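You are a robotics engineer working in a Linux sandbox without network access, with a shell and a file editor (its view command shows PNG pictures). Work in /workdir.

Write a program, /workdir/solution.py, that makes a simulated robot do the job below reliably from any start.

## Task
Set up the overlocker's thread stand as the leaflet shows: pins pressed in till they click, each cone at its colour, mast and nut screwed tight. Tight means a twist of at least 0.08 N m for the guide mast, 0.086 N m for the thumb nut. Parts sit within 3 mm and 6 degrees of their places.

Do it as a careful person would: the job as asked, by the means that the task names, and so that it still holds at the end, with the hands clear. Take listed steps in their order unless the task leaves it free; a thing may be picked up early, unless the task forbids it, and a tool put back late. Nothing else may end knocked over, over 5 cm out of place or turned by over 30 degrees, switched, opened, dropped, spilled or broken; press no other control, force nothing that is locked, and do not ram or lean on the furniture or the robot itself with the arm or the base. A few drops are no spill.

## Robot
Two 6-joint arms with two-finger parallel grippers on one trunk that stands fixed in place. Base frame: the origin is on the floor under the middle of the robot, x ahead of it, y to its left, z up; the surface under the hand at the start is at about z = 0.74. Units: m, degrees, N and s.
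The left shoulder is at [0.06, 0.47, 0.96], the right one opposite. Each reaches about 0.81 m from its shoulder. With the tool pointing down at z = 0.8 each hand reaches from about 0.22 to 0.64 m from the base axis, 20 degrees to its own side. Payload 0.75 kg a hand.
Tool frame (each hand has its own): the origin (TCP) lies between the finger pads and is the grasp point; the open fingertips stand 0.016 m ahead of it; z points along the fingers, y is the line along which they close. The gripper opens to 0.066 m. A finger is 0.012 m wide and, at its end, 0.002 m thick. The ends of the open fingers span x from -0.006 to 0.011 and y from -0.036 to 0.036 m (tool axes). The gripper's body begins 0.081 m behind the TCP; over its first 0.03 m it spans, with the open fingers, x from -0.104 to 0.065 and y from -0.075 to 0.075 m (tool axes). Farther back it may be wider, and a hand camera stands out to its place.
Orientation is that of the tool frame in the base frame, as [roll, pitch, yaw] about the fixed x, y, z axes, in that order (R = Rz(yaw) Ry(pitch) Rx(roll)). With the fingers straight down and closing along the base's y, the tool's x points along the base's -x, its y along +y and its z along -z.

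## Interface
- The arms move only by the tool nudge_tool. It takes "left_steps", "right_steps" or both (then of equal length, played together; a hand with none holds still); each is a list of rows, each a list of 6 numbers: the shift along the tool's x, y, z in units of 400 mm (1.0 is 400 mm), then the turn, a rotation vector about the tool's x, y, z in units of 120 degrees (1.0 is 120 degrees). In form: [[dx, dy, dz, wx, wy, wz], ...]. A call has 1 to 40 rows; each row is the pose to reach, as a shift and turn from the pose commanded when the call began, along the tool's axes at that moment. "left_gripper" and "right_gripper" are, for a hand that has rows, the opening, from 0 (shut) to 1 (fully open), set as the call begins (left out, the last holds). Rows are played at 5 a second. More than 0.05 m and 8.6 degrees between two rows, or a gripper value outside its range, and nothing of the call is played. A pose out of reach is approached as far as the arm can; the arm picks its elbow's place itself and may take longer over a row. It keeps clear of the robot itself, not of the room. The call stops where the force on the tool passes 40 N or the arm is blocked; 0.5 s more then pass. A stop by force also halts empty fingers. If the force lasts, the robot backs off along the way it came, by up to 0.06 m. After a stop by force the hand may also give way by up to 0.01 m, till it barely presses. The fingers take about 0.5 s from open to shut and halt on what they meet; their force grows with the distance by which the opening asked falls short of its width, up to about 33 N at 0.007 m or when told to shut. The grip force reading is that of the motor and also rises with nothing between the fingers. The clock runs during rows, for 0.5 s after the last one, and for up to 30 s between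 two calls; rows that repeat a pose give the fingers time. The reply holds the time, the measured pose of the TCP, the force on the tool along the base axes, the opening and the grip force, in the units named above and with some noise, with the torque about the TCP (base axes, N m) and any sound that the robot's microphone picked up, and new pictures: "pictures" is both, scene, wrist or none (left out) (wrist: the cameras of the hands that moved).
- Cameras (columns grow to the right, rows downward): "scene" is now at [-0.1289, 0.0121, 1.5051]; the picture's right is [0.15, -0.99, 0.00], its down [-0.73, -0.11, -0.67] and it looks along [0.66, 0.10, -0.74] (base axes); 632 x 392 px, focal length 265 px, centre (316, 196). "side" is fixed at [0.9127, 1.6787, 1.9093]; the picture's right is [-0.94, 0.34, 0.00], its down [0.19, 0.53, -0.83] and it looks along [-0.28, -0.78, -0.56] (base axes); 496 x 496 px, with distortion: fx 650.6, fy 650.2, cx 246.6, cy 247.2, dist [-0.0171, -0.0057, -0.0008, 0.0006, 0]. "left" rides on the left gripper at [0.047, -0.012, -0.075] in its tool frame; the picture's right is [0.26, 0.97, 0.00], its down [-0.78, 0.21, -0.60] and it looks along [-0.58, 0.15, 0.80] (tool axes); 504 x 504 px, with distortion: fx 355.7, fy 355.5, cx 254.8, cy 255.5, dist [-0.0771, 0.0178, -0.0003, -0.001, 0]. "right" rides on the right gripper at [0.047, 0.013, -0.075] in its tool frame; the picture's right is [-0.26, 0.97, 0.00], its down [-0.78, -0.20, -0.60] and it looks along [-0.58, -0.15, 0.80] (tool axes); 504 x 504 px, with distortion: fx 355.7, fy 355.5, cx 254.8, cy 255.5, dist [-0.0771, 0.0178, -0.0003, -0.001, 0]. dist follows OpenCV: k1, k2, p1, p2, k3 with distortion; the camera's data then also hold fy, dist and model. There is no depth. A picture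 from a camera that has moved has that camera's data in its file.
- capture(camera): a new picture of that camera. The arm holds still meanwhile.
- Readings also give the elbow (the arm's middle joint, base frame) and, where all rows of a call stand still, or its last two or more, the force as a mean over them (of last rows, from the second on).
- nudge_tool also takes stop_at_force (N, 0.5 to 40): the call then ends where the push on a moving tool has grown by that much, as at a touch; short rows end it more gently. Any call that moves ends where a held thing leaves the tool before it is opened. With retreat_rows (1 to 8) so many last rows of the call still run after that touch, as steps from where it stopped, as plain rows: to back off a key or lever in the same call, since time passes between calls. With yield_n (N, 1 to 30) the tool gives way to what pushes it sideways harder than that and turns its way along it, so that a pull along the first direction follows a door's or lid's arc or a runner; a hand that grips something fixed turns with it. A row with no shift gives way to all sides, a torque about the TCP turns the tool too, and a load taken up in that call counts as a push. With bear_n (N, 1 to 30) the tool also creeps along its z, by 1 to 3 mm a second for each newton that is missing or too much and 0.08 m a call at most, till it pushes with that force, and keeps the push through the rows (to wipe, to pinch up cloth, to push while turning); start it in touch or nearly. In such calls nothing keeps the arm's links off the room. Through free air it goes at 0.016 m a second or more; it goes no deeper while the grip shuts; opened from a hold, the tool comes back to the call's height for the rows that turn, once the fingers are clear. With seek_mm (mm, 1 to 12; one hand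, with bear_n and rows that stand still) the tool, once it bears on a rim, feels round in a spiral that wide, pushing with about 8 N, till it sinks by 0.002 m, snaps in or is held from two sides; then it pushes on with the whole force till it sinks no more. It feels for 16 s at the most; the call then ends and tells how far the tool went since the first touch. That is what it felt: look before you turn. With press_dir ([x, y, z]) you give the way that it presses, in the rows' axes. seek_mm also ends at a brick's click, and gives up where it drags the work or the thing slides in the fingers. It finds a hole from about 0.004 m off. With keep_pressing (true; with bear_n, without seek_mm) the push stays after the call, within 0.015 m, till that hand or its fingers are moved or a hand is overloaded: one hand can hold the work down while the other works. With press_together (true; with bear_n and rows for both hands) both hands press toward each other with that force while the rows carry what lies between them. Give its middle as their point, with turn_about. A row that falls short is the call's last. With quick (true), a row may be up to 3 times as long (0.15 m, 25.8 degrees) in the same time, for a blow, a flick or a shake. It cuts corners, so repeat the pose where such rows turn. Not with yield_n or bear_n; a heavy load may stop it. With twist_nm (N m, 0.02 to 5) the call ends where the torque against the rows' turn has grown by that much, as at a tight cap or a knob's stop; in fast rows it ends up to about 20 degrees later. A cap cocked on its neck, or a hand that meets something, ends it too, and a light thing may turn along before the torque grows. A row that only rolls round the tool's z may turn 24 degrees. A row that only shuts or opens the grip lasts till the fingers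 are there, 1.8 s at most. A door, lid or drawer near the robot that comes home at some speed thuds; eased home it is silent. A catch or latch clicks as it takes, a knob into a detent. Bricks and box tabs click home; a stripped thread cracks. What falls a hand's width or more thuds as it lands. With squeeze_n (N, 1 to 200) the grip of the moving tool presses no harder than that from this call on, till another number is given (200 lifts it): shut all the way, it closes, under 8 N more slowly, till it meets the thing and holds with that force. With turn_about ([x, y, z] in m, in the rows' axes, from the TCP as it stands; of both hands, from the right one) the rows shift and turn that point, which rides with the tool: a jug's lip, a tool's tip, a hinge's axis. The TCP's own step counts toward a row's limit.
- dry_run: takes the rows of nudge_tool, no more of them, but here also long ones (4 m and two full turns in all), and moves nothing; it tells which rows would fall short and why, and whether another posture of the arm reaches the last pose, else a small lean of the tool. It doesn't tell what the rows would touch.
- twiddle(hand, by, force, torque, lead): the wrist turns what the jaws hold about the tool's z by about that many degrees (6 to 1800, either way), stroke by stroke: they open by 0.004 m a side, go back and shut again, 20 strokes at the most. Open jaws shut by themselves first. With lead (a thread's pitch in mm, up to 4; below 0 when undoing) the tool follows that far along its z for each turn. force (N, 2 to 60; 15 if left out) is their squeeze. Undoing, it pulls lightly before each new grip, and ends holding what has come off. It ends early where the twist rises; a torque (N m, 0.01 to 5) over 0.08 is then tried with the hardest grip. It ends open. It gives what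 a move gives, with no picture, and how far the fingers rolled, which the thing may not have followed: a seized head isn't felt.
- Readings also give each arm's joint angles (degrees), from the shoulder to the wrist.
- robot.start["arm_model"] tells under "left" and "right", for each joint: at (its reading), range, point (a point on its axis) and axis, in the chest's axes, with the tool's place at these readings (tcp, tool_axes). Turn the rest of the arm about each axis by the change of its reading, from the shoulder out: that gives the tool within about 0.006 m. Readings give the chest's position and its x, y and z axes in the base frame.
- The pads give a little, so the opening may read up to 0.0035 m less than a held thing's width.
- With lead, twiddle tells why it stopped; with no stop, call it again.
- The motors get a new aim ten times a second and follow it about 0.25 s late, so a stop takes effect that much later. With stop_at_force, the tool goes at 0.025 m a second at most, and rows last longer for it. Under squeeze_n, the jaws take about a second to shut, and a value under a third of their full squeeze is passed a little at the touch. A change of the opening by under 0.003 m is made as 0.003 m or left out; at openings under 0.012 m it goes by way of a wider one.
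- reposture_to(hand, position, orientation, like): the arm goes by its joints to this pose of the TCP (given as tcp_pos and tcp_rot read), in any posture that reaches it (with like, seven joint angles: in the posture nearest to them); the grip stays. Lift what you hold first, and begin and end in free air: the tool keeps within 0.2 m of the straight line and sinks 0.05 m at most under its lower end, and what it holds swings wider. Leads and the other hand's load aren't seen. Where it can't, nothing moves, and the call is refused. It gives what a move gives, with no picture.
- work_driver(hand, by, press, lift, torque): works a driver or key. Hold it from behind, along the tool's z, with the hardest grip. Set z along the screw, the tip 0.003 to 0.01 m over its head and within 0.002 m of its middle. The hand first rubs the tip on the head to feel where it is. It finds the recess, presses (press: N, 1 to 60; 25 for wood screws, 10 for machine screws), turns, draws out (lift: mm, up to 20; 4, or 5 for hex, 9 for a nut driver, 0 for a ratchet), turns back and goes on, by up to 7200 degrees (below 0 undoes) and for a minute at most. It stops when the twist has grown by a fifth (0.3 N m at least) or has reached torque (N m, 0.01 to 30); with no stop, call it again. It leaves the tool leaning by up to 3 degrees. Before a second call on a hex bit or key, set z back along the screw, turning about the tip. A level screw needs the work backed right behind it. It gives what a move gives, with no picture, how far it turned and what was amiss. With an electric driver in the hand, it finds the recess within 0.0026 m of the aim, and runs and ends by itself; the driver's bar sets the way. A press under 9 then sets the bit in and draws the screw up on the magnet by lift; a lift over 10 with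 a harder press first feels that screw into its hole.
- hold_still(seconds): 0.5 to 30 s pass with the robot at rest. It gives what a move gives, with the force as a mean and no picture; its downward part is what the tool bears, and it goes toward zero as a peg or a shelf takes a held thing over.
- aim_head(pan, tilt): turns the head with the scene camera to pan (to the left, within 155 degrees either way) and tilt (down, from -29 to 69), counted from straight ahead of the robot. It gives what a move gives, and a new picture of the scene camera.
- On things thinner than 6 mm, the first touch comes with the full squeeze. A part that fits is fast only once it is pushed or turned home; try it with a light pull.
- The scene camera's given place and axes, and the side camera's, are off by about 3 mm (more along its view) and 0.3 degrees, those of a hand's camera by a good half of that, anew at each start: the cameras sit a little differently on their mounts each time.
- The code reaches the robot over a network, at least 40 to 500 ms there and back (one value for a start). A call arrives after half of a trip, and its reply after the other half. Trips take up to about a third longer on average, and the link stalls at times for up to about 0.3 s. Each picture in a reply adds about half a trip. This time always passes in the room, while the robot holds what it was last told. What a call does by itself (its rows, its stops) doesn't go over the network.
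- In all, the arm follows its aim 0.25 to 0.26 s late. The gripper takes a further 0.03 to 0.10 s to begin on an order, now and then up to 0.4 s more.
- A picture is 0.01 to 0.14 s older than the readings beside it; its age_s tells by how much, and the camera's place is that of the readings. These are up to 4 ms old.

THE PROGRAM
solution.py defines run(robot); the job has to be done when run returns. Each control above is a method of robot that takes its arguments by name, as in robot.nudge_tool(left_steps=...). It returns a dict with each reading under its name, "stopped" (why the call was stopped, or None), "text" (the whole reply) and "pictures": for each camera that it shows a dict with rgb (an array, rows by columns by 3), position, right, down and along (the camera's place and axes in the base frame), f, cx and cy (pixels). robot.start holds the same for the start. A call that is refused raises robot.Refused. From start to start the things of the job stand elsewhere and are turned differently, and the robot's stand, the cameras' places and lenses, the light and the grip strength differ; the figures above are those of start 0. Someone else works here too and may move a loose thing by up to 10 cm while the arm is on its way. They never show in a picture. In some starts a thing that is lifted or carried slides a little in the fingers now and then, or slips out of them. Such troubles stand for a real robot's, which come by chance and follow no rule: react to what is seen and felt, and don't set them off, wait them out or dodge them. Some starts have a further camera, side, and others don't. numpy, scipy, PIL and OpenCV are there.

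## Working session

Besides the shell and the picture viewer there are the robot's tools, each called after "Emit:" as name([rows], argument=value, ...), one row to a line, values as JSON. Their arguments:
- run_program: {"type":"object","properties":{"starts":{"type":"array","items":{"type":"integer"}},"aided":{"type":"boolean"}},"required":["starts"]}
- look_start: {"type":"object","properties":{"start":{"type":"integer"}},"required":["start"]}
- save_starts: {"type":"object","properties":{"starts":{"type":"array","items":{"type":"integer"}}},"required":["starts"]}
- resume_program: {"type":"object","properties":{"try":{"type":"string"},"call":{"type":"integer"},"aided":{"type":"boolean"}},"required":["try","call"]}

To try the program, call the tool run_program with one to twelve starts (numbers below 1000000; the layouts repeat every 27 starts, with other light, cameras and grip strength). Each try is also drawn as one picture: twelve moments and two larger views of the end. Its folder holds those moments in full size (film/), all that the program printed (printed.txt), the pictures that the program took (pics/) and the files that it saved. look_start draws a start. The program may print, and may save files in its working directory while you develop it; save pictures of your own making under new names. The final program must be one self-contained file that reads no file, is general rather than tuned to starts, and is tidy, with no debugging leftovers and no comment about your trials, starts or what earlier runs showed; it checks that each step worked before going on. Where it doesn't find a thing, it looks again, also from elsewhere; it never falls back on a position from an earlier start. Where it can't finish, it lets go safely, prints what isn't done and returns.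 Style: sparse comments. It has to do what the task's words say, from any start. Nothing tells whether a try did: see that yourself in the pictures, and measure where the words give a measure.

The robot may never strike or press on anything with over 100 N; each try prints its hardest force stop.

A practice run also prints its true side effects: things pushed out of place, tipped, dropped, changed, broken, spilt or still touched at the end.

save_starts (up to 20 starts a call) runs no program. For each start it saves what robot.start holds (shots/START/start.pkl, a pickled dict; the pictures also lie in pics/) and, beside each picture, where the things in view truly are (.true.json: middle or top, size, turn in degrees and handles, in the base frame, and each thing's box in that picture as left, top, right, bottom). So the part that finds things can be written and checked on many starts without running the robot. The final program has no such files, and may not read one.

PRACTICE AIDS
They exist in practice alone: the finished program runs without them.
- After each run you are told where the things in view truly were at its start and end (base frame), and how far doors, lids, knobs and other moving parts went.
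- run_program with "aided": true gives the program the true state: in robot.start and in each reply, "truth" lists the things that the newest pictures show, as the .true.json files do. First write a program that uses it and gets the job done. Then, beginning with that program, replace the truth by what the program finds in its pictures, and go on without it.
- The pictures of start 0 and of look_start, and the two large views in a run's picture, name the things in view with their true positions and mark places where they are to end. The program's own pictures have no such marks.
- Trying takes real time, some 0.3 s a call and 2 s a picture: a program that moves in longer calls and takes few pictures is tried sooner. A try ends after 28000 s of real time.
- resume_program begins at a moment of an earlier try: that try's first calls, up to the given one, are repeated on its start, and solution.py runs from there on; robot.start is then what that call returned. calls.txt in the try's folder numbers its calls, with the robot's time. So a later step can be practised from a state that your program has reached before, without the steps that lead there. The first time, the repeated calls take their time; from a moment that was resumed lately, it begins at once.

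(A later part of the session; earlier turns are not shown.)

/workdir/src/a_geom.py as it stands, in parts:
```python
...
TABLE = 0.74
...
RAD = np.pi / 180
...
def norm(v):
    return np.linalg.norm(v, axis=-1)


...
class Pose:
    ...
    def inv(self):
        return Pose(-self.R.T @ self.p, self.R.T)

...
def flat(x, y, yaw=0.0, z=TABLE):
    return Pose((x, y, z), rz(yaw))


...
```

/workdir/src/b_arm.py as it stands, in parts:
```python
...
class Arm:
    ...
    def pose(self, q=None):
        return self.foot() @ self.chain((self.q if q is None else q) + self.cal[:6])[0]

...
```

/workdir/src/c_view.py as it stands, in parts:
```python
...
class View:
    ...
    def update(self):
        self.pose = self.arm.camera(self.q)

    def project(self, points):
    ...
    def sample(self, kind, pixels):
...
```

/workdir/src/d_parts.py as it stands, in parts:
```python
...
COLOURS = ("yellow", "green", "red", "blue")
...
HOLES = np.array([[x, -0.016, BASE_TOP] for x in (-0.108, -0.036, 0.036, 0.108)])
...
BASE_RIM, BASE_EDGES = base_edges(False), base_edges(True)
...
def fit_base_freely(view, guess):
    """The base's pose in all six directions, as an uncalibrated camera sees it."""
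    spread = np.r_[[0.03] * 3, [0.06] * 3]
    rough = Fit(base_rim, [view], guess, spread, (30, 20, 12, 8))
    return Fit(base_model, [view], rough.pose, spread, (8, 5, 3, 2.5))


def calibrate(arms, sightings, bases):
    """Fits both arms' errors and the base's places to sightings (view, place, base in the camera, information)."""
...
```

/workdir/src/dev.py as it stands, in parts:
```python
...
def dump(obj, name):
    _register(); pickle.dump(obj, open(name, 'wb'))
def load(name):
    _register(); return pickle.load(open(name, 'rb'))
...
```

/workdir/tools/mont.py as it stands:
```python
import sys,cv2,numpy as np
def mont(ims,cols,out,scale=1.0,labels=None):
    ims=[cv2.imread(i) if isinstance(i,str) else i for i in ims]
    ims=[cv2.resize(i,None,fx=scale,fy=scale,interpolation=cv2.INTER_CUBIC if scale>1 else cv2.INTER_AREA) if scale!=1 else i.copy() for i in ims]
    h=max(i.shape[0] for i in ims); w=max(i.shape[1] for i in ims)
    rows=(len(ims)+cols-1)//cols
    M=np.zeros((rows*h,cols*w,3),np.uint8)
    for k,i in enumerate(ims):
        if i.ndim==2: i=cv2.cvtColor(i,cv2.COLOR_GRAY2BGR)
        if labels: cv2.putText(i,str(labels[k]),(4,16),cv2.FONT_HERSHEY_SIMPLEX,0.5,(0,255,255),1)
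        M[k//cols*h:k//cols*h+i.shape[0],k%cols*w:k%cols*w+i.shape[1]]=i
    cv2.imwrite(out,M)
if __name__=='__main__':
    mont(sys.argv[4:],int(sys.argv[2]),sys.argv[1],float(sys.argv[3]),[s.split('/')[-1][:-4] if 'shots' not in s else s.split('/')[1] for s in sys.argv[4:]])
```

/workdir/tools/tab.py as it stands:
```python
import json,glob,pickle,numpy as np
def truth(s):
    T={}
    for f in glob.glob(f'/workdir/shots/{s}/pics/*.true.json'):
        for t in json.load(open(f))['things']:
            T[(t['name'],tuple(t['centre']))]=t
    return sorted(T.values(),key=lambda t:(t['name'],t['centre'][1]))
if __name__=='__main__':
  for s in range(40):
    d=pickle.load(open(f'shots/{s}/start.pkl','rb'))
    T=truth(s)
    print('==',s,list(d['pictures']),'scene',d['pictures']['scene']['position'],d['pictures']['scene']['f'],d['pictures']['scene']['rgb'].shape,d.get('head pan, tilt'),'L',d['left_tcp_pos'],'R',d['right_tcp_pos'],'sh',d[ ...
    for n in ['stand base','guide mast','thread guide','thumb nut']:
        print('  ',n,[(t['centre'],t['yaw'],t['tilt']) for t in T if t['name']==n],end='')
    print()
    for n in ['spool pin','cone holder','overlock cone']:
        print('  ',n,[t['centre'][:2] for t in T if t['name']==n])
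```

Emit:
run_program(starts=[0,1,2,3,8,9,10,11,13,15,19,20], aided=true)

```text
start 0: the program ran to its end; ended at 53 s after 31 calls; force stops 0; side effects: none; picture: runs/022_start0/film.png
truly, at the start (base frame, m): stand base middle [0.416, 0.091, 0.756], turned -89.0 degrees; cone holder middle [0.255, 0.361, 0.757], turned 75.0 degrees; overlock cone middle [0.638, -0.231, 0.792], turned 67.0 degrees; cone holder middle [0.59, 0.125, 0.757], turned -62.0 degrees; overlock cone middle [0.37, -0.193, 0.792], turned -140.0 degrees; cone holder middle [0.271, 0.171, 0.757], turned -123.0 degrees; overlock cone middle [0.393, -0.352, 0.792], turned 162.0 degrees; cone holder middle [0.264, -0.054, 0.757], turned 76.0 degrees; overlock cone middle [0.516, -0.202, 0.792], turned 60.0 degrees; thread guide middle [0.368, 0.443, 0.753], turned -85.0 degrees; spool pin middle [0.52, 0.47, 0.791], turned -62.0 degrees; spool pin middle [0.539, 0.435, 0.791], turned -62.0 degrees; spool pin middle [0.557, 0.399, 0.791], turned -62.0 degrees; spool pin middle [0.576, 0.364, 0.791], turned -62.0 degrees; guide mast middle [0.598, 0.322, 0.858], turned -62.0 degrees; thumb nut middle [0.274, -0.198, 0.75], turned 167.0 degrees
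truly, at the end (base frame, m): stand base middle [0.416, 0.091, 0.756], turned -89.0 degrees; cone holder middle [0.255, 0.361, 0.757], turned 75.0 degrees; overlock cone middle [0.638, -0.231, 0.792], turned 67.0 degrees; cone holder middle [0.59, 0.125, 0.757], turned -62.0 degrees; overlock cone middle [0.37, -0.193, 0.792], turned -140.0 degrees; cone holder middle [0.271, 0.171, 0.757], turned -123.0 degrees; overlock cone middle [0.393, -0.352, 0.792], turned 162.0 degrees; cone holder middle [0.264, -0.054, 0.757], turned 76.0 degrees; overlock cone middle [0.516, -0.202, 0.792], turned 60.0 degrees; thread guide middle [0.368, 0.443, 0.753], turned -85.0 degrees; spool pin middle [0.52, 0.47, 0.791], turned -62.0 degrees; spool pin middle [0.539, 0.435, 0.791], turned -62.0 degrees; spool pin middle [0.557, 0.399, 0.791], turned -62.0 degrees; spool pin middle [0.576, 0.364, 0.791], turned -62.0 degrees; guide mast middle [0.598, 0.322, 0.858], turned -62.0 degrees; thumb nut middle [0.274, -0.198, 0.75], turned 167.0 degrees

start 1: the program ran to its end; ended at 42 s after 31 calls; force stops 0; side effects: none; picture: runs/022_start1/film.png
truly, at the start (base frame, m): stand base middle [0.428, -0.122, 0.756], turned -91.0 degrees; cone holder middle [0.574, -0.198, 0.757], turned 100.0 degrees; overlock cone middle [0.531, -0.491, 0.792], turned -144.0 degrees; cone holder middle [0.284, -0.03, 0.757], turned -166.0 degrees; overlock cone middle [0.455, -0.369, 0.792], turned -57.0 degrees; cone holder middle [0.302, -0.125, 0.757], turned 108.0 degrees; overlock cone middle [0.383, -0.548, 0.792], turned 65.0 degrees; cone holder middle [0.308, -0.402, 0.757], turned -150.0 degrees; overlock cone middle [0.62, -0.362, 0.792], turned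 145.0 degrees; thread guide middle [0.289, 0.304, 0.746], turned 85.0 degrees; spool pin middle [0.582, 0.167, 0.791], turned -89.0 degrees; spool pin middle [0.583, 0.127, 0.791], turned -89.0 degrees; spool pin middle [0.584, 0.087, 0.791], turned -89.0 degrees; spool pin middle [0.585, 0.047, 0.791], turned -89.0 degrees; guide mast middle [0.586, -0.001, 0.858], turned -89.0 degrees; thumb nut middle [0.32, -0.251, 0.75], turned 74.0 degrees
truly, at the end (base frame, m): stand base middle [0.428, -0.122, 0.756], turned -91.0 degrees; cone holder middle [0.574, -0.198, 0.757], turned 100.0 degrees; overlock cone middle [0.531, -0.491, 0.792], turned -144.0 degrees; cone holder middle [0.284, -0.03, 0.757], turned -166.0 degrees; overlock cone middle [0.455, -0.369, 0.792], turned -57.0 degrees; cone holder middle [0.302, -0.125, 0.757], turned 108.0 degrees; overlock cone middle [0.383, -0.548, 0.792], turned 65.0 degrees; cone holder middle [0.308, -0.402, 0.757], turned -150.0 degrees; overlock cone middle [0.62, -0.362, 0.792], turned 145.0 degrees; thread guide middle [0.289, 0.304, 0.746], turned 85.0 degrees; spool pin middle [0.582, 0.167, 0.791], turned -89.0 degrees; spool pin middle [0.583, 0.127, 0.791], turned -89.0 degrees; spool pin middle [0.584, 0.087, 0.791], turned -89.0 degrees; spool pin middle [0.585, 0.047, 0.791], turned -89.0 degrees; guide mast middle [0.586, -0.001, 0.858], turned -89.0 degrees; thumb nut middle [0.32, -0.251, 0.75], turned 74.0 degrees

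start 2: the program ran to its end; ended at 40 s after 31 calls; force stops 0; side effects: none; picture: runs/022_start2/film.png
truly, at the start (base frame, m): stand base middle [0.546, 0.117, 0.756], turned 1.0 degrees; cone holder middle [0.309, 0.183, 0.757], turned -66.0 degrees; overlock cone middle [0.557, -0.254, 0.792], turned -2.0 degrees; cone holder middle [0.302, 0.294, 0.757], turned -120.0 degrees; overlock cone middle [0.452, -0.088, 0.792], turned -154.0 degrees; cone holder middle [0.317, 0.048, 0.757], turned -85.0 degrees; overlock cone middle [0.404, -0.199, 0.792], turned -122.0 degrees; cone holder middle [0.359, -0.068, 0.757], turned -152.0 degrees; overlock cone middle [0.574, -0.112, 0.792], turned 113.0 degrees; thread guide middle [0.43, 0.435, 0.758], turned -79.0 degrees; spool pin middle [0.629, 0.417, 0.791], turned -81.0 degrees; spool pin middle [0.635, 0.378, 0.791], turned -81.0 degrees; spool pin middle [0.642, 0.339, 0.791], turned -81.0 degrees; spool pin middle [0.648, 0.299, 0.791], turned -81.0 degrees; guide mast middle [0.656, 0.252, 0.858], turned -81.0 degrees; thumb nut middle [0.31, -0.205, 0.75], turned 143.0 degrees
truly, at the end (base frame, m): stand base middle [0.546, 0.117, 0.756], turned 1.0 degrees; cone holder middle [0.309, 0.183, 0.757], turned -66.0 degrees; overlock cone middle [0.557, -0.254, 0.792], turned -2.0 degrees; cone holder middle [0.302, 0.294, 0.757], turned -120.0 degrees; overlock cone middle [0.452, -0.088, 0.792], turned -154.0 degrees; cone holder middle [0.317, 0.048, 0.757], turned -85.0 degrees; overlock cone middle [0.404, -0.199, 0.792], turned -122.0 degrees; cone holder middle [0.359, -0.068, 0.757], turned -152.0 degrees; overlock cone middle [0.574, -0.112, 0.792], turned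 113.0 degrees; thread guide middle [0.43, 0.435, 0.758], turned -79.0 degrees; spool pin middle [0.629, 0.417, 0.791], turned -81.0 degrees; spool pin middle [0.635, 0.378, 0.791], turned -81.0 degrees; spool pin middle [0.642, 0.339, 0.791], turned -81.0 degrees; spool pin middle [0.648, 0.299, 0.791], turned -81.0 degrees; guide mast middle [0.656, 0.252, 0.858], turned -81.0 degrees; thumb nut middle [0.31, -0.205, 0.75], turned 143.0 degrees

start 3: the program ran to its end; ended at 45 s after 31 calls; force stops 0; side effects: none; picture: runs/022_start3/film.png
truly, at the start (base frame, m): stand base middle [0.539, -0.063, 0.756], turned 9.0 degrees; cone holder middle [0.326, 0.114, 0.757], turned -89.0 degrees; overlock cone middle [0.59, -0.354, 0.792], turned 111.0 degrees; cone holder middle [0.324, -0.019, 0.757], turned -161.0 degrees; overlock cone middle [0.448, -0.266, 0.792], turned 163.0 degrees; cone holder middle [0.329, -0.158, 0.757], turned 95.0 degrees; overlock cone middle [0.441, -0.416, 0.792], turned -177.0 degrees; cone holder middle [0.325, -0.258, 0.757], turned -11.0 degrees; overlock cone middle [0.59, -0.253, 0.792], turned -53.0 degrees; thread guide middle [0.463, 0.215, 0.76], turned -68.0 degrees; spool pin middle [0.61, 0.282, 0.791], turned -85.0 degrees; spool pin middle [0.613, 0.242, 0.791], turned -85.0 degrees; spool pin middle [0.617, 0.203, 0.791], turned -85.0 degrees; spool pin middle [0.62, 0.163, 0.791], turned -85.0 degrees; guide mast middle [0.625, 0.115, 0.858], turned -85.0 degrees; thumb nut middle [0.349, -0.462, 0.75], turned -126.0 degrees
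truly, at the end (base frame, m): stand base middle [0.539, -0.063, 0.756], turned 9.0 degrees; cone holder middle [0.326, 0.114, 0.757], turned -89.0 degrees; overlock cone middle [0.59, -0.354, 0.792], turned 111.0 degrees; cone holder middle [0.324, -0.019, 0.757], turned -161.0 degrees; overlock cone middle [0.448, -0.266, 0.792], turned 163.0 degrees; cone holder middle [0.329, -0.158, 0.757], turned 95.0 degrees; overlock cone middle [0.441, -0.416, 0.792], turned -177.0 degrees; cone holder middle [0.325, -0.258, 0.757], turned -11.0 degrees; overlock cone middle [0.59, -0.253, 0.792], turned -53.0 degrees; thread guide middle [0.463, 0.215, 0.76], turned -68.0 degrees; spool pin middle [0.61, 0.282, 0.791], turned -85.0 degrees; spool pin middle [0.613, 0.242, 0.791], turned -85.0 degrees; spool pin middle [0.617, 0.203, 0.791], turned -85.0 degrees; spool pin middle [0.62, 0.163, 0.791], turned -85.0 degrees; guide mast middle [0.625, 0.115, 0.858], turned -85.0 degrees; thumb nut middle [0.349, -0.462, 0.75], turned -126.0 degrees

start 8: the program ran to its end; ended at 48 s after 31 calls; force stops 0; side effects: none; picture: runs/022_start8/film.png
truly, at the start (base frame, m): stand base middle [0.466, -0.127, 0.756], turned -91.0 degrees; cone holder middle [0.32, -0.276, 0.757], turned -33.0 degrees; overlock cone middle [0.664, -0.454, 0.792], turned -147.0 degrees; cone holder middle [0.336, -0.108, 0.757], turned -7.0 degrees; overlock cone middle [0.414, -0.373, 0.792], turned -174.0 degrees; cone holder middle [0.624, -0.09, 0.757], turned 25.0 degrees; overlock cone middle [0.457, -0.528, 0.792], turned 124.0 degrees; cone holder middle [0.621, -0.26, 0.757], turned 147.0 degrees; overlock cone middle [0.546, -0.405, 0.792], turned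 -118.0 degrees; thread guide middle [0.452, 0.268, 0.752], turned -76.0 degrees; spool pin middle [0.623, 0.291, 0.791], turned -90.0 degrees; spool pin middle [0.623, 0.251, 0.791], turned -90.0 degrees; spool pin middle [0.623, 0.211, 0.791], turned -90.0 degrees; spool pin middle [0.624, 0.171, 0.791], turned -90.0 degrees; guide mast middle [0.624, 0.123, 0.858], turned -90.0 degrees; thumb nut middle [0.339, -0.404, 0.75], turned -140.0 degrees
truly, at the end (base frame, m): stand base middle [0.466, -0.127, 0.756], turned -91.0 degrees; cone holder middle [0.32, -0.276, 0.757], turned -33.0 degrees; overlock cone middle [0.664, -0.454, 0.792], turned -147.0 degrees; cone holder middle [0.336, -0.108, 0.757], turned -7.0 degrees; overlock cone middle [0.414, -0.373, 0.792], turned -174.0 degrees; cone holder middle [0.624, -0.09, 0.757], turned 25.0 degrees; overlock cone middle [0.457, -0.528, 0.792], turned 124.0 degrees; cone holder middle [0.621, -0.26, 0.757], turned 147.0 degrees; overlock cone middle [0.546, -0.405, 0.792], turned -118.0 degrees; thread guide middle [0.452, 0.268, 0.752], turned -76.0 degrees; spool pin middle [0.623, 0.291, 0.791], turned -90.0 degrees; spool pin middle [0.623, 0.251, 0.791], turned -90.0 degrees; spool pin middle [0.623, 0.211, 0.791], turned -90.0 degrees; spool pin middle [0.624, 0.171, 0.791], turned -90.0 degrees; guide mast middle [0.624, 0.123, 0.858], turned -90.0 degrees; thumb nut middle [0.339, -0.404, 0.75], turned -140.0 degrees

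start 9: the program ran to its end; ended at 41 s after 31 calls; force stops 0; side effects: none; picture: runs/022_start9/film.png
truly, at the start (base frame, m): stand base middle [0.542, 0.031, 0.756], turned -83.0 degrees; cone holder middle [0.347, 0.198, 0.757], turned -145.0 degrees; overlock cone middle [0.697, -0.258, 0.792], turned 100.0 degrees; cone holder middle [0.344, 0.0, 0.757], turned -110.0 degrees; overlock cone middle [0.47, -0.213, 0.792], turned -68.0 degrees; cone holder middle [0.386, -0.101, 0.757], turned 59.0 degrees; overlock cone middle [0.399, -0.37, 0.792], turned -133.0 degrees; cone holder middle [0.363, -0.232, 0.757], turned 156.0 degrees; overlock cone middle [0.588, -0.269, 0.792], turned -177.0 degrees; thread guide middle [0.323, 0.386, 0.746], turned 98.0 degrees; spool pin middle [0.654, 0.437, 0.791], turned -102.0 degrees; spool pin middle [0.646, 0.398, 0.791], turned -102.0 degrees; spool pin middle [0.637, 0.358, 0.791], turned -102.0 degrees; spool pin middle [0.629, 0.319, 0.791], turned -102.0 degrees; guide mast middle [0.619, 0.272, 0.858], turned -102.0 degrees; thumb nut middle [0.306, -0.111, 0.75], turned -54.0 degrees
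truly, at the end (base frame, m): stand base middle [0.542, 0.031, 0.756], turned -83.0 degrees; cone holder middle [0.347, 0.198, 0.757], turned -145.0 degrees; overlock cone middle [0.697, -0.258, 0.792], turned 100.0 degrees; cone holder middle [0.344, 0.0, 0.757], turned -110.0 degrees; overlock cone middle [0.47, -0.213, 0.792], turned -68.0 degrees; cone holder middle [0.386, -0.101, 0.757], turned 59.0 degrees; overlock cone middle [0.399, -0.37, 0.792], turned -133.0 degrees; cone holder middle [0.363, -0.232, 0.757], turned 156.0 degrees; overlock cone middle [0.588, -0.269, 0.792], turned -177.0 degrees; thread guide middle [0.323, 0.386, 0.746], turned 98.0 degrees; spool pin middle [0.654, 0.437, 0.791], turned -102.0 degrees; spool pin middle [0.646, 0.398, 0.791], turned -102.0 degrees; spool pin middle [0.637, 0.358, 0.791], turned -102.0 degrees; spool pin middle [0.629, 0.319, 0.791], turned -102.0 degrees; guide mast middle [0.619, 0.272, 0.858], turned -102.0 degrees; thumb nut middle [0.306, -0.111, 0.75], turned -54.0 degrees

start 10: the program ran to its end; ended at 45 s after 31 calls; force stops 0; side effects: none; picture: runs/022_start10/film.png
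truly, at the start (base frame, m): stand base middle [0.541, -0.009, 0.756], turned 68.0 degrees; cone holder middle [0.33, 0.243, 0.757], turned -134.0 degrees; overlock cone middle [0.688, -0.324, 0.792], turned 54.0 degrees; cone holder middle [0.371, 0.137, 0.757], turned 94.0 degrees; overlock cone middle [0.428, -0.237, 0.792], turned -50.0 degrees; cone holder middle [0.348, -0.002, 0.757], turned -115.0 degrees; overlock cone middle [0.512, -0.342, 0.792], turned -32.0 degrees; cone holder middle [0.354, -0.128, 0.757], turned 49.0 degrees; overlock cone middle [0.555, -0.24, 0.792], turned 149.0 degrees; thread guide middle [0.413, 0.486, 0.748], turned -43.0 degrees; spool pin middle [0.65, 0.449, 0.791], turned -109.0 degrees; spool pin middle [0.637, 0.411, 0.791], turned -109.0 degrees; spool pin middle [0.624, 0.373, 0.791], turned -109.0 degrees; spool pin middle [0.611, 0.336, 0.791], turned -109.0 degrees; guide mast middle [0.595, 0.29, 0.858], turned -109.0 degrees; thumb nut middle [0.342, -0.211, 0.75], turned -140.0 degrees
truly, at the end (base frame, m): stand base middle [0.541, -0.009, 0.756], turned 68.0 degrees; cone holder middle [0.33, 0.243, 0.757], turned -134.0 degrees; overlock cone middle [0.688, -0.324, 0.792], turned 54.0 degrees; cone holder middle [0.371, 0.137, 0.757], turned 94.0 degrees; overlock cone middle [0.428, -0.237, 0.792], turned -50.0 degrees; cone holder middle [0.348, -0.002, 0.757], turned -115.0 degrees; overlock cone middle [0.512, -0.342, 0.792], turned -32.0 degrees; cone holder middle [0.354, -0.128, 0.757], turned 49.0 degrees; overlock cone middle [0.555, -0.24, 0.792], turned 149.0 degrees; thread guide middle [0.413, 0.486, 0.748], turned -43.0 degrees; spool pin middle [0.65, 0.449, 0.791], turned -109.0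 degrees; spool pin middle [0.637, 0.411, 0.791], turned -109.0 degrees; spool pin middle [0.624, 0.373, 0.791], turned -109.0 degrees; spool pin middle [0.611, 0.336, 0.791], turned -109.0 degrees; guide mast middle [0.595, 0.29, 0.858], turned -109.0 degrees; thumb nut middle [0.342, -0.211, 0.75], turned -140.0 degrees

start 11: the program ran to its end; ended at 51 s after 31 calls; force stops 0; side effects: none; picture: runs/022_start11/film.png
truly, at the start (base frame, m): stand base middle [0.487, -0.054, 0.756], turned -59.0 degrees; cone holder middle [0.282, 0.112, 0.757], turned 36.0 degrees; overlock cone middle [0.487, -0.335, 0.792], turned 128.0 degrees; cone holder middle [0.27, -0.013, 0.757], turned 134.0 degrees; overlock cone middle [0.4, -0.3, 0.792], turned -90.0 degrees; cone holder middle [0.305, -0.124, 0.757], turned -30.0 degrees; overlock cone middle [0.386, -0.476, 0.792], turned -63.0 degrees; cone holder middle [0.288, -0.228, 0.757], turned -60.0 degrees; overlock cone middle [0.616, -0.339, 0.792], turned -73.0 degrees; thread guide middle [0.275, 0.305, 0.746], turned -92.0 degrees; spool pin middle [0.576, 0.347, 0.791], turned -113.0 degrees; spool pin middle [0.561, 0.31, 0.791], turned -113.0 degrees; spool pin middle [0.545, 0.273, 0.791], turned -113.0 degrees; spool pin middle [0.529, 0.236, 0.791], turned -113.0 degrees; guide mast middle [0.51, 0.192, 0.858], turned -113.0 degrees; thumb nut middle [0.39, -0.382, 0.75], turned 155.0 degrees
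truly, at the end (base frame, m): stand base middle [0.487, -0.054, 0.756], turned -59.0 degrees; cone holder middle [0.282, 0.112, 0.757], turned 36.0 degrees; overlock cone middle [0.487, -0.335, 0.792], turned 128.0 degrees; cone holder middle [0.27, -0.013, 0.757], turned 134.0 degrees; overlock cone middle [0.4, -0.3, 0.792], turned -90.0 degrees; cone holder middle [0.305, -0.124, 0.757], turned -30.0 degrees; overlock cone middle [0.386, -0.476, 0.792], turned -63.0 degrees; cone holder middle [0.288, -0.228, 0.757], turned -60.0 degrees; overlock cone middle [0.616, -0.339, 0.792], turned -73.0 degrees; thread guide middle [0.275, 0.305, 0.746], turned -92.0 degrees; spool pin middle [0.576, 0.347, 0.791], turned -113.0 degrees; spool pin middle [0.561, 0.31, 0.791], turned -113.0 degrees; spool pin middle [0.545, 0.273, 0.791], turned -113.0 degrees; spool pin middle [0.529, 0.236, 0.791], turned -113.0 degrees; guide mast middle [0.51, 0.192, 0.858], turned -113.0 degrees; thumb nut middle [0.39, -0.382, 0.75], turned 155.0 degrees

start 13: the program ran to its end; ended at 48 s after 31 calls; force stops 0; side effects: none; picture: runs/022_start13/film.png
truly, at the start (base frame, m): stand base middle [0.524, -0.017, 0.756], turned -158.0 degrees; cone holder middle [0.331, 0.265, 0.757], turned -47.0 degrees; overlock cone middle [0.729, -0.409, 0.792], turned 77.0 degrees; cone holder middle [0.304, 0.168, 0.757], turned 82.0 degrees; overlock cone middle [0.431, -0.199, 0.792], turned -82.0 degrees; cone holder middle [0.288, -0.022, 0.757], turned 10.0 degrees; overlock cone middle [0.532, -0.451, 0.792], turned 95.0 degrees; cone holder middle [0.394, -0.333, 0.757], turned -152.0 degrees; overlock cone middle [0.595, -0.248, 0.792],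 turned 12.0 degrees; thread guide middle [0.446, 0.252, 0.758], turned -96.0 degrees; spool pin middle [0.556, 0.323, 0.791], turned -90.0 degrees; spool pin middle [0.555, 0.283, 0.791], turned -90.0 degrees; spool pin middle [0.555, 0.243, 0.791], turned -90.0 degrees; spool pin middle [0.555, 0.203, 0.791], turned -90.0 degrees; guide mast middle [0.554, 0.155, 0.858], turned -90.0 degrees; thumb nut middle [0.316, -0.28, 0.75], turned 122.0 degrees
truly, at the end (base frame, m): stand base middle [0.524, -0.017, 0.756], turned -158.0 degrees; cone holder middle [0.331, 0.265, 0.757], turned -47.0 degrees; overlock cone middle [0.729, -0.409, 0.792], turned 77.0 degrees; cone holder middle [0.304, 0.168, 0.757], turned 82.0 degrees; overlock cone middle [0.431, -0.199, 0.792], turned -82.0 degrees; cone holder middle [0.288, -0.022, 0.757], turned 10.0 degrees; overlock cone middle [0.532, -0.451, 0.792], turned 95.0 degrees; cone holder middle [0.394, -0.333, 0.757], turned -152.0 degrees; overlock cone middle [0.595, -0.248, 0.792], turned 12.0 degrees; thread guide middle [0.446, 0.252, 0.758], turned -96.0 degrees; spool pin middle [0.556, 0.323, 0.791], turned -90.0 degrees; spool pin middle [0.555, 0.283, 0.791], turned -90.0 degrees; spool pin middle [0.555, 0.243, 0.791], turned -90.0 degrees; spool pin middle [0.555, 0.203, 0.791], turned -90.0 degrees; guide mast middle [0.554, 0.155, 0.858], turned -90.0 degrees; thumb nut middle [0.316, -0.28, 0.75], turned 122.0 degrees

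start 15: the program ran to its end; ended at 47 s after 31 calls; force stops 0; side effects: none; picture: runs/022_start15/film.png
truly, at the start (base frame, m): stand base middle [0.444, -0.056, 0.756], turned -2.0 degrees; cone holder middle [0.48, 0.072, 0.757], turned -180.0 degrees; overlock cone middle [0.435, -0.489, 0.792], turned -122.0 degrees; cone holder middle [0.549, -0.177, 0.757], turned -172.0 degrees; overlock cone middle [0.224, -0.149, 0.792], turned 150.0 degrees; cone holder middle [0.27, 0.093, 0.757], turned -87.0 degrees; overlock cone middle [0.321, -0.306, 0.792], turned 101.0 degrees; cone holder middle [0.213, 0.003, 0.757], turned -156.0 degrees; overlock cone middle [0.367, -0.201, 0.792], turned 18.0 degrees; thread guide middle [0.228, 0.274, 0.75], turned 111.0 degrees; spool pin middle [0.454, 0.318, 0.791], turned -86.0 degrees; spool pin middle [0.457, 0.278, 0.791], turned -86.0 degrees; spool pin middle [0.459, 0.238, 0.791], turned -86.0 degrees; spool pin middle [0.462, 0.198, 0.791], turned -86.0 degrees; guide mast middle [0.465, 0.15, 0.858], turned -86.0 degrees; thumb nut middle [0.229, -0.31, 0.75], turned -97.0 degrees
truly, at the end (base frame, m): stand base middle [0.444, -0.056, 0.756], turned -2.0 degrees; cone holder middle [0.48, 0.072, 0.757], turned -180.0 degrees; overlock cone middle [0.435, -0.489, 0.792], turned -122.0 degrees; cone holder middle [0.549, -0.177, 0.757], turned -172.0 degrees; overlock cone middle [0.224, -0.149, 0.792], turned 150.0 degrees; cone holder middle [0.27, 0.093, 0.757], turned -87.0 degrees; overlock cone middle [0.321, -0.306, 0.792], turned 101.0 degrees; cone holder middle [0.213, 0.003, 0.757], turned -156.0 degrees; overlock cone middle [0.367, -0.201, 0.792],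 turned 18.0 degrees; thread guide middle [0.228, 0.274, 0.75], turned 111.0 degrees; spool pin middle [0.454, 0.318, 0.791], turned -86.0 degrees; spool pin middle [0.457, 0.278, 0.791], turned -86.0 degrees; spool pin middle [0.459, 0.238, 0.791], turned -86.0 degrees; spool pin middle [0.462, 0.198, 0.791], turned -86.0 degrees; guide mast middle [0.465, 0.15, 0.858], turned -86.0 degrees; thumb nut middle [0.229, -0.31, 0.75], turned -97.0 degrees

start 19: the program ran to its end; ended at 55 s after 31 calls; force stops 0; side effects: none; picture: runs/022_start19/film.png
truly, at the start (base frame, m): stand base middle [0.597, -0.082, 0.756], turned 94.0 degrees; cone holder middle [0.29, 0.076, 0.757], turned 74.0 degrees; overlock cone middle [0.592, -0.507, 0.792], turned 164.0 degrees; cone holder middle [0.408, -0.023, 0.757], turned -96.0 degrees; overlock cone middle [0.441, -0.261, 0.792], turned 38.0 degrees; cone holder middle [0.377, -0.116, 0.757], turned -87.0 degrees; overlock cone middle [0.42, -0.449, 0.792], turned -87.0 degrees; cone holder middle [0.473, -0.128, 0.757], turned 70.0 degrees; overlock cone middle [0.576, -0.351, 0.792], turned -124.0 degrees; thread guide middle [0.383, 0.293, 0.756], turned -57.0 degrees; spool pin middle [0.571, 0.325, 0.791], turned -76.0 degrees; spool pin middle [0.581, 0.286, 0.791], turned -76.0 degrees; spool pin middle [0.591, 0.247, 0.791], turned -76.0 degrees; spool pin middle [0.601, 0.209, 0.791], turned -76.0 degrees; guide mast middle [0.613, 0.162, 0.858], turned -76.0 degrees; thumb nut middle [0.427, -0.335, 0.75], turned 14.0 degrees
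truly, at the end (base frame, m): stand base middle [0.597, -0.082, 0.756], turned 94.0 degrees; cone holder middle [0.29, 0.076, 0.757], turned 74.0 degrees; overlock cone middle [0.592, -0.507, 0.792], turned 164.0 degrees; cone holder middle [0.408, -0.023, 0.757], turned -96.0 degrees; overlock cone middle [0.441, -0.261, 0.792], turned 38.0 degrees; cone holder middle [0.377, -0.116, 0.757], turned -87.0 degrees; overlock cone middle [0.42, -0.449, 0.792], turned -87.0 degrees; cone holder middle [0.473, -0.128, 0.757], turned 70.0 degrees; overlock cone middle [0.576, -0.351, 0.792], turned -124.0 degrees; thread guide middle [0.383, 0.293, 0.756], turned -57.0 degrees; spool pin middle [0.571, 0.325, 0.791], turned -76.0 degrees; spool pin middle [0.581, 0.286, 0.791], turned -76.0 degrees; spool pin middle [0.591, 0.247, 0.791], turned -76.0 degrees; spool pin middle [0.601, 0.209, 0.791], turned -76.0 degrees; guide mast middle [0.613, 0.162, 0.858], turned -76.0 degrees; pin block middle [0.593, 0.24, 0.754], turned -76.0 degrees

start 20: the program ran to its end; ended at 50 s after 31 calls; force stops 0; side effects: none; picture: runs/022_start20/film.png
truly, at the start (base frame, m): stand base middle [0.441, 0.149, 0.756], turned 170.0 degrees; cone holder middle [0.378, -0.043, 0.757], turned 78.0 degrees; overlock cone middle [0.468, -0.247, 0.792], turned -65.0 degrees; cone holder middle [0.274, -0.027, 0.757], turned 142.0 degrees; overlock cone middle [0.451, -0.143, 0.792], turned -101.0 degrees; cone holder middle [0.562, -0.024, 0.757], turned 16.0 degrees; overlock cone middle [0.357, -0.264, 0.792], turned 129.0 degrees; cone holder middle [0.371, -0.136, 0.757], turned -177.0 degrees; overlock cone middle [0.572, -0.133, 0.792],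 turned 16.0 degrees; thread guide middle [0.316, 0.492, 0.748], turned 45.0 degrees; spool pin middle [0.616, 0.477, 0.791], turned -114.0 degrees; spool pin middle [0.6, 0.441, 0.791], turned -114.0 degrees; spool pin middle [0.583, 0.404, 0.791], turned -114.0 degrees; spool pin middle [0.567, 0.368, 0.791], turned -114.0 degrees; guide mast middle [0.547, 0.324, 0.858], turned -114.0 degrees; thumb nut middle [0.296, -0.106, 0.75], turned -125.0 degrees
truly, at the end (base frame, m): stand base middle [0.441, 0.149, 0.756], turned 170.0 degrees; cone holder middle [0.378, -0.043, 0.757], turned 78.0 degrees; overlock cone middle [0.468, -0.247, 0.792], turned -65.0 degrees; cone holder middle [0.274, -0.027, 0.757], turned 142.0 degrees; overlock cone middle [0.451, -0.143, 0.792], turned -101.0 degrees; cone holder middle [0.562, -0.024, 0.757], turned 16.0 degrees; overlock cone middle [0.357, -0.264, 0.792], turned 129.0 degrees; cone holder middle [0.371, -0.136, 0.757], turned -177.0 degrees; overlock cone middle [0.572, -0.133, 0.792], turned 16.0 degrees; thread guide middle [0.316, 0.492, 0.748], turned 45.0 degrees; spool pin middle [0.616, 0.477, 0.791], turned -114.0 degrees; spool pin middle [0.6, 0.441, 0.791], turned -114.0 degrees; spool pin middle [0.583, 0.404, 0.791], turned -114.0 degrees; spool pin middle [0.567, 0.368, 0.791], turned -114.0 degrees; guide mast middle [0.547, 0.324, 0.858], turned -114.0 degrees; thumb nut middle [0.296, -0.106, 0.75], turned -125.0 degrees
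```

```bash
cd /workdir
cat > /tmp/t4.py <<'EOF'
import sys; sys.path.insert(0,'/workdir/tools')
from off import *
arms,V,T,_=load('runs/022_start13/survey.pkl')
print(set(t['name'] for s in glob.glob('runs/022*') for t in load(s+'/survey.pkl')[2]))
print([t for s in glob.glob('runs/022*') for t in load(s+'/survey.pkl')[2] if t['name'] not in ('stand base','cone holder','overlock cone','thread guide','spool pin','guide mast','thumb nut')][:4])
mont([v.rgb[::-1,::-1,::-1] for v in V],5,'v/a.png',.7)
EOF
python3 /tmp/t4.py
```

```text
{'cone holder', 'guide mast', 'stand base', 'thumb nut', 'spool pin', 'overlock cone', 'thread guide'}
[]
```

View /workdir/v/a.png

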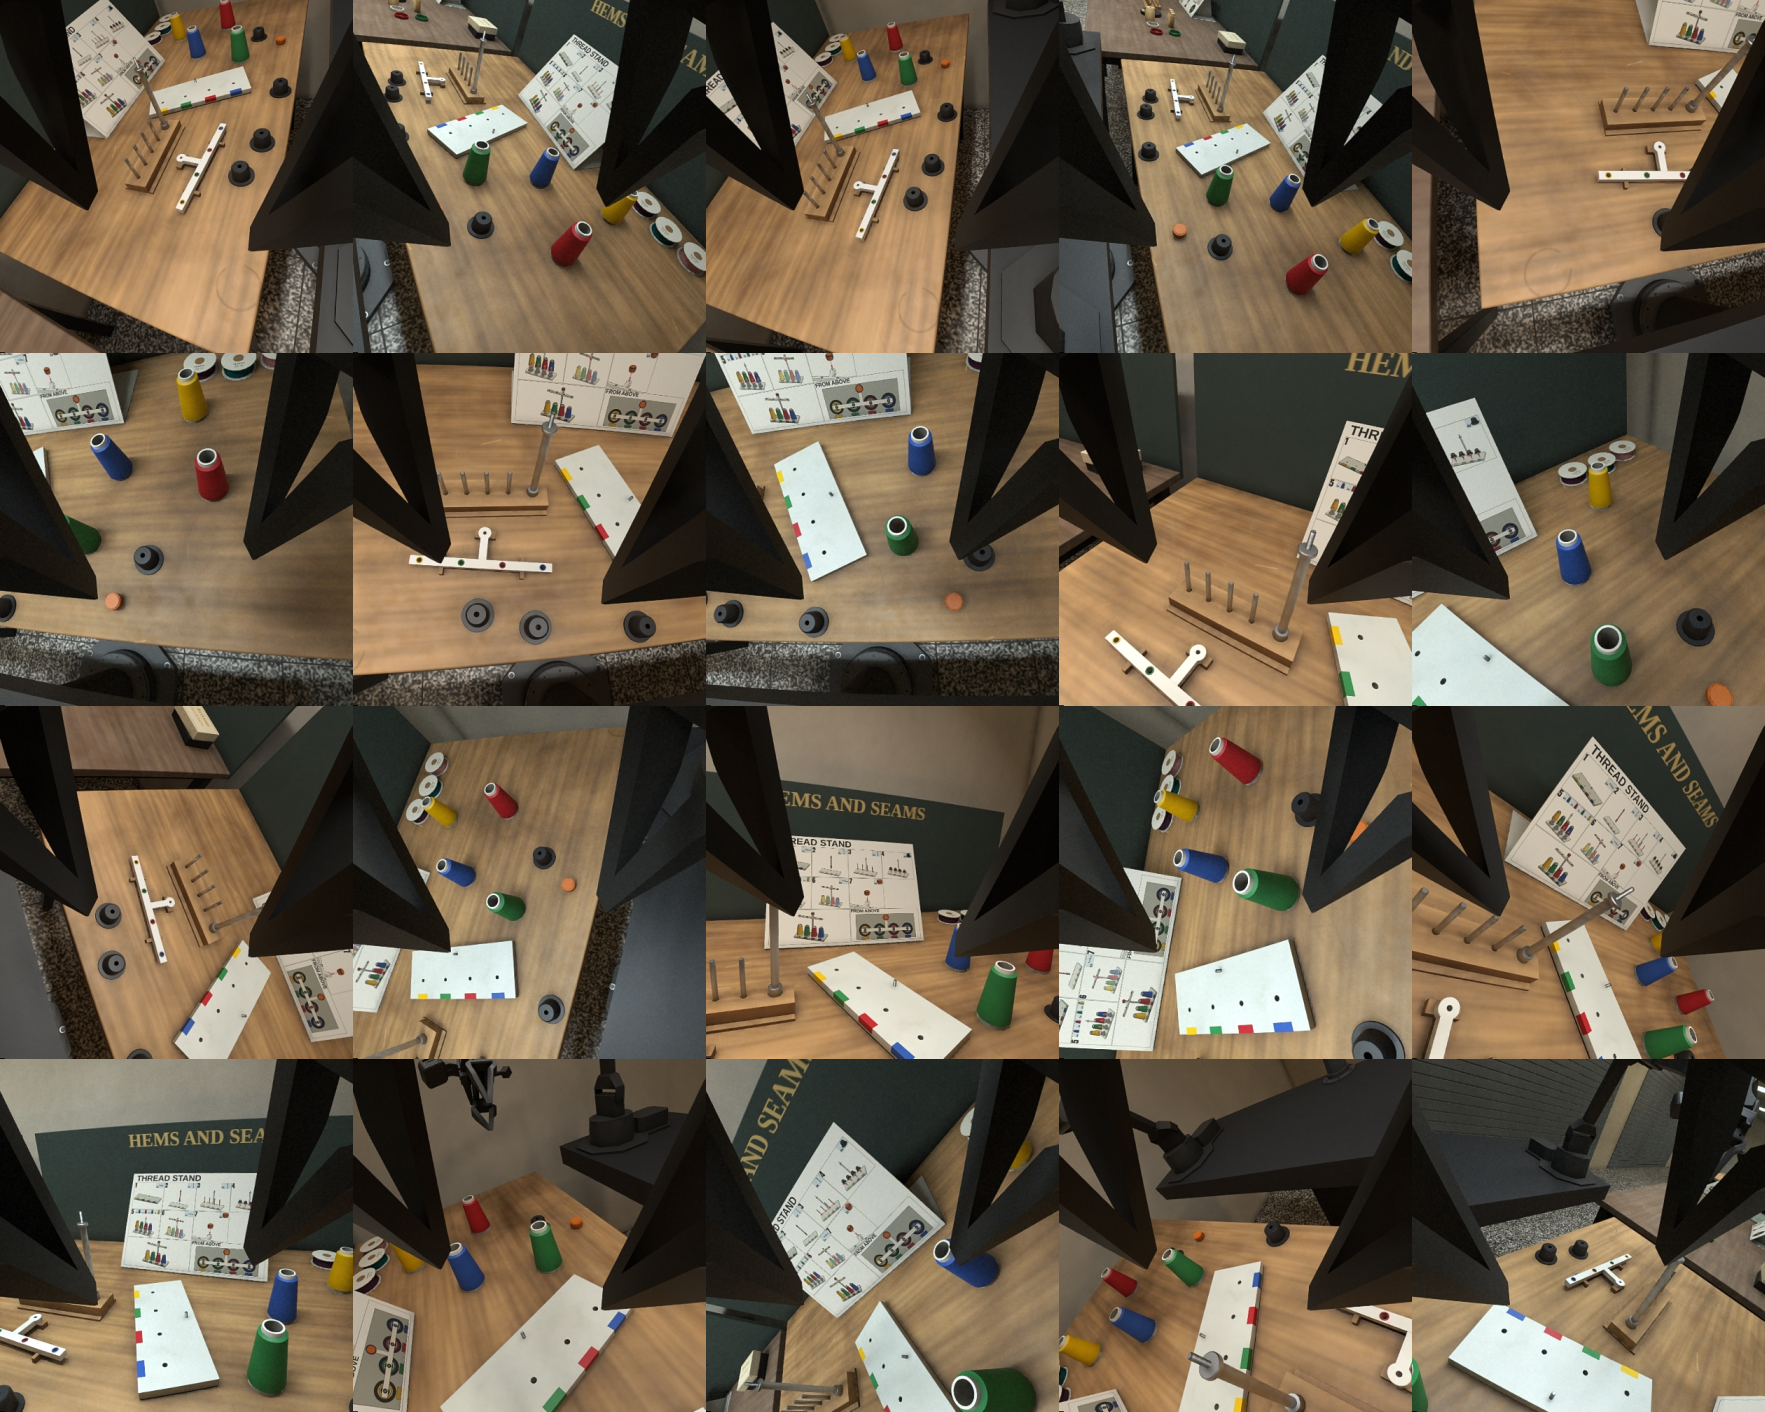

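```bash
cd /workdir; cat > /tmp/t5.py <<'EOF'
import sys; sys.path.insert(0,'/workdir/tools')
from off import *
import time
out={}
for s in (0,1,2,3,8,9,10,11,13,15,19,20):
    arms,V,T,_=load(f'runs/022_start{s}/survey.pkl')
    B=[t for t in T if t['name']=='stand base'][0]; base=flat(*B['centre'][:2],B['yaw']*RAD); b0=base
    for rnd in range(2):
        S=[]
        for v in V:
            v.update()
            if (v.sample('free',v.project(base(BASE_EDGES[:,:3])))>.9).mean()<.5: continue
            f=fit_base_freely(v,base)
            if f.count>100 and f.share>.55: S.append((v,0,v.pose.inv()@f.pose,f.info))
        (base,),m=calibrate(arms,S,[base])
    print(s,len(S),np.round(np.sort(m)[[len(m)//2,-2,-1]],1),(base.p-b0.p)*1e3,(base.yaw-b0.yaw)/RAD)
    for v in V: v.update(); v.maps={}
    dump((arms,V,T,base),f'/tmp/cal{s}.pkl')
    gx,gy=np.meshgrid(np.arange(.3,.62,.01),np.arange(-.5,.5,.01)); P=np.stack([gx,gy,0*gx+TABLE],-1)
    for v in V:
        u=v.project(P); ok=v.sample('free',u)>.9
        L=lambda c:np.log(c+4)
        wood=np.median(L(v.sample('rgb',u)[ok]),0)
        def add(k,pts):
            u=v.project(pts); ok=v.sample('free',u)>.9
            if ok.mean()>.9: c=np.median(L(v.sample('rgb',u)[ok]),0)-wood; out.setdefault(k,[]).append((c[0]-c[1],c[2]-c[1],c[1]))
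        out.setdefault('woodabs',[]).append((wood[0]-wood[1],wood[2]-wood[1],wood[1]))
        for c in L(v.sample('rgb',u)[ok])[::50]-wood: out.setdefault('wood',[]).append((c[0]-c[1],c[2]-c[1],c[1]))
        add('base',base([[x,.02,.018] for x in(-.1,-.05,.05,.1)]))
        for k,c in enumerate(COLOURS): add('label'+c,base([[HOLES[k,0]+d,-.054,.018] for d in(-.005,0,.005)]))
        for t in T:
            c=np.array(t['centre']); n=t['name']
            if n=='overlock cone':
                cs=[np.median(w.sample('rgb',w.project(c[None])),0) for w in V if w.sample('free',w.project(c[None]))[0]>.9]; cs=np.median(cs,0)
                n='blue' if cs.argmax()==2 else 'green' if cs.argmax()==1 else 'red' if cs[1]<.5*cs[0] else 'yellow'
                if (v.pose.p[2]-c[2])/norm(v.pose.p-c)<.85: add(n,c+[[0,0,z] for z in(-.03,-.02,-.01,0)])
            if n=='cone holder': add(n,c+[[x,y,0] for x in(-.008,.008) for y in(-.008,.008)])
            if n=='thumb nut': add(n,c+[[x,y,0.003] for x in(-.004,.004) for y in(-.004,.004)])
            if n=='spool pin': add(n,c+[[0,0,z] for z in(0,.01,.02,.03)])
            if n=='guide mast': add(n,c+[[0,0,z] for z in(-.04,0,.03,.06)])
for k,a in out.items(): print(k,len(a),*np.percentile(a,[3,15,50,85,97],axis=0).T)
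EOF
time python3 /tmp/t5.py
```

```text
0 14 [0.6 1.7 1.7] [-0.14 -1.27  0.  ] 0.3672873660902151
1 14 [2.4 4.  5.4] [3.79 5.07 0.  ] 0.5537868290354698
2 16 [0.5 1.6 2.1] [-3.96 -1.44  0.  ] -0.0703927711333815
3 15 [0.9 4.4 7.5] [-3.55 -1.82  0.  ] -0.4889283946175108
8 15 [1.  3.3 3.9] [0.19 5.8  0.  ] 0.46884135900771123
9 16 [1.  2.6 2.7] [-0.35  1.55  0.  ] -0.14212332971072697
10 15 [0.8 3.9 7.3] [-5.76  2.16  0.  ] 0.459413688368675
11 15 [ 0.9  8.6 10.5] [-5.3   1.27  0.  ] -0.14815698437615452
13 16 [0.9 3.9 5.6] [-1.4  5.5  0. ] 0.43943617683513253
15 14 [0.9 1.8 2.7] [-2.22  8.92  0.  ] 0.856221469046623
19 17 [ 1.4 12.1 12.5] [-5.51  0.54  0.  ] -0.27510973517688836
20 15 [0.3 0.6 0.6] [0.58 0.31 0.  ] 0.03262489728446607
woodabs 240 [0.18 0.22 0.26 0.3  0.33] [-0.44 -0.4  -0.36 -0.3  -0.26] [4.57 4.69 4.89 5.02 5.17]
wood 8408 [-0.55 -0.23 -0.    0.02  0.13] [-0.26 -0.05  0.    0.27  0.34] [-1.08 -0.32 -0.    0.32  0.62]
base 139 [-0.28 -0.26 -0.25 -0.23 -0.22] [0.24 0.27 0.29 0.31 0.35] [0.35 0.42 0.54 0.63 0.7 ]
labelyellow 150 [-0.21 -0.17 -0.06 -0.03 -0.01] [-1.85 -1.51 -0.99 -0.52 -0.29] [0.25 0.33 0.43 0.52 0.59]
labelgreen 179 [-1.12 -1.07 -0.96 -0.76 -0.63] [-0.26 -0.23 -0.19 -0.1  -0.01] [-0.12 -0.    0.11  0.2   0.28]
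labelred 178 [0.53 0.72 0.96 1.09 1.16] [0.24 0.33 0.38 0.44 0.47] [-1.05 -0.96 -0.79 -0.6  -0.37]
labelblue 163 [-0.76 -0.73 -0.63 -0.51 -0.4 ] [0.71 0.8  0.9  0.95 0.98] [-0.46 -0.37 -0.28 -0.15 -0.04]
yellow 107 [-0.51  0.03  0.06  0.14  0.18] [-2.94 -2.6  -2.18 -1.94  0.09] [-0.65 -0.49 -0.1   0.06  0.15]
cone holder 417 [-0.23 -0.21 -0.14 -0.09 -0.05] [0.12 0.18 0.25 0.3  0.33] [-1.52 -1.4  -1.17 -0.78 -0.22]
green 89 [-1.06 -1.04 -1.   -0.75 -0.71] [-0.52 -0.44 -0.31 -0.28 -0.26] [-1.04 -0.96 -0.38 -0.25 -0.15]
red 77 [0.12 1.2  1.24 1.29 1.32] [0.02 0.1  0.35 0.39 0.41] [-2.01 -1.82 -1.5  -1.38 -0.31]
blue 126 [-0.71 -0.68 -0.64 -0.48 -0.41] [0.75 0.79 0.9  0.94 0.96] [-1.36 -1.23 -0.78 -0.64 -0.57]
spool pin 501 [-0.09 -0.05 -0.01  0.02  0.03] [-0.05 -0.02  0.03  0.09  0.15] [-0.65 -0.5  -0.33 -0.12  0.05]
guide mast 114 [-0.17 -0.11 -0.06 -0.01  0.01] [-0.02  0.02  0.1   0.18  0.21] [-0.48 -0.44 -0.36 -0.18 -0.02]
thumb nut 91 [-0.97  0.17  0.33  0.38  0.4 ] [-0.7  -0.59 -0.33 -0.07  0.02] [-0.46 -0.28 -0.14  0.05  0.3 ]
real	0m12.995s
user	0m13.026s
sys	0m0.160s
```

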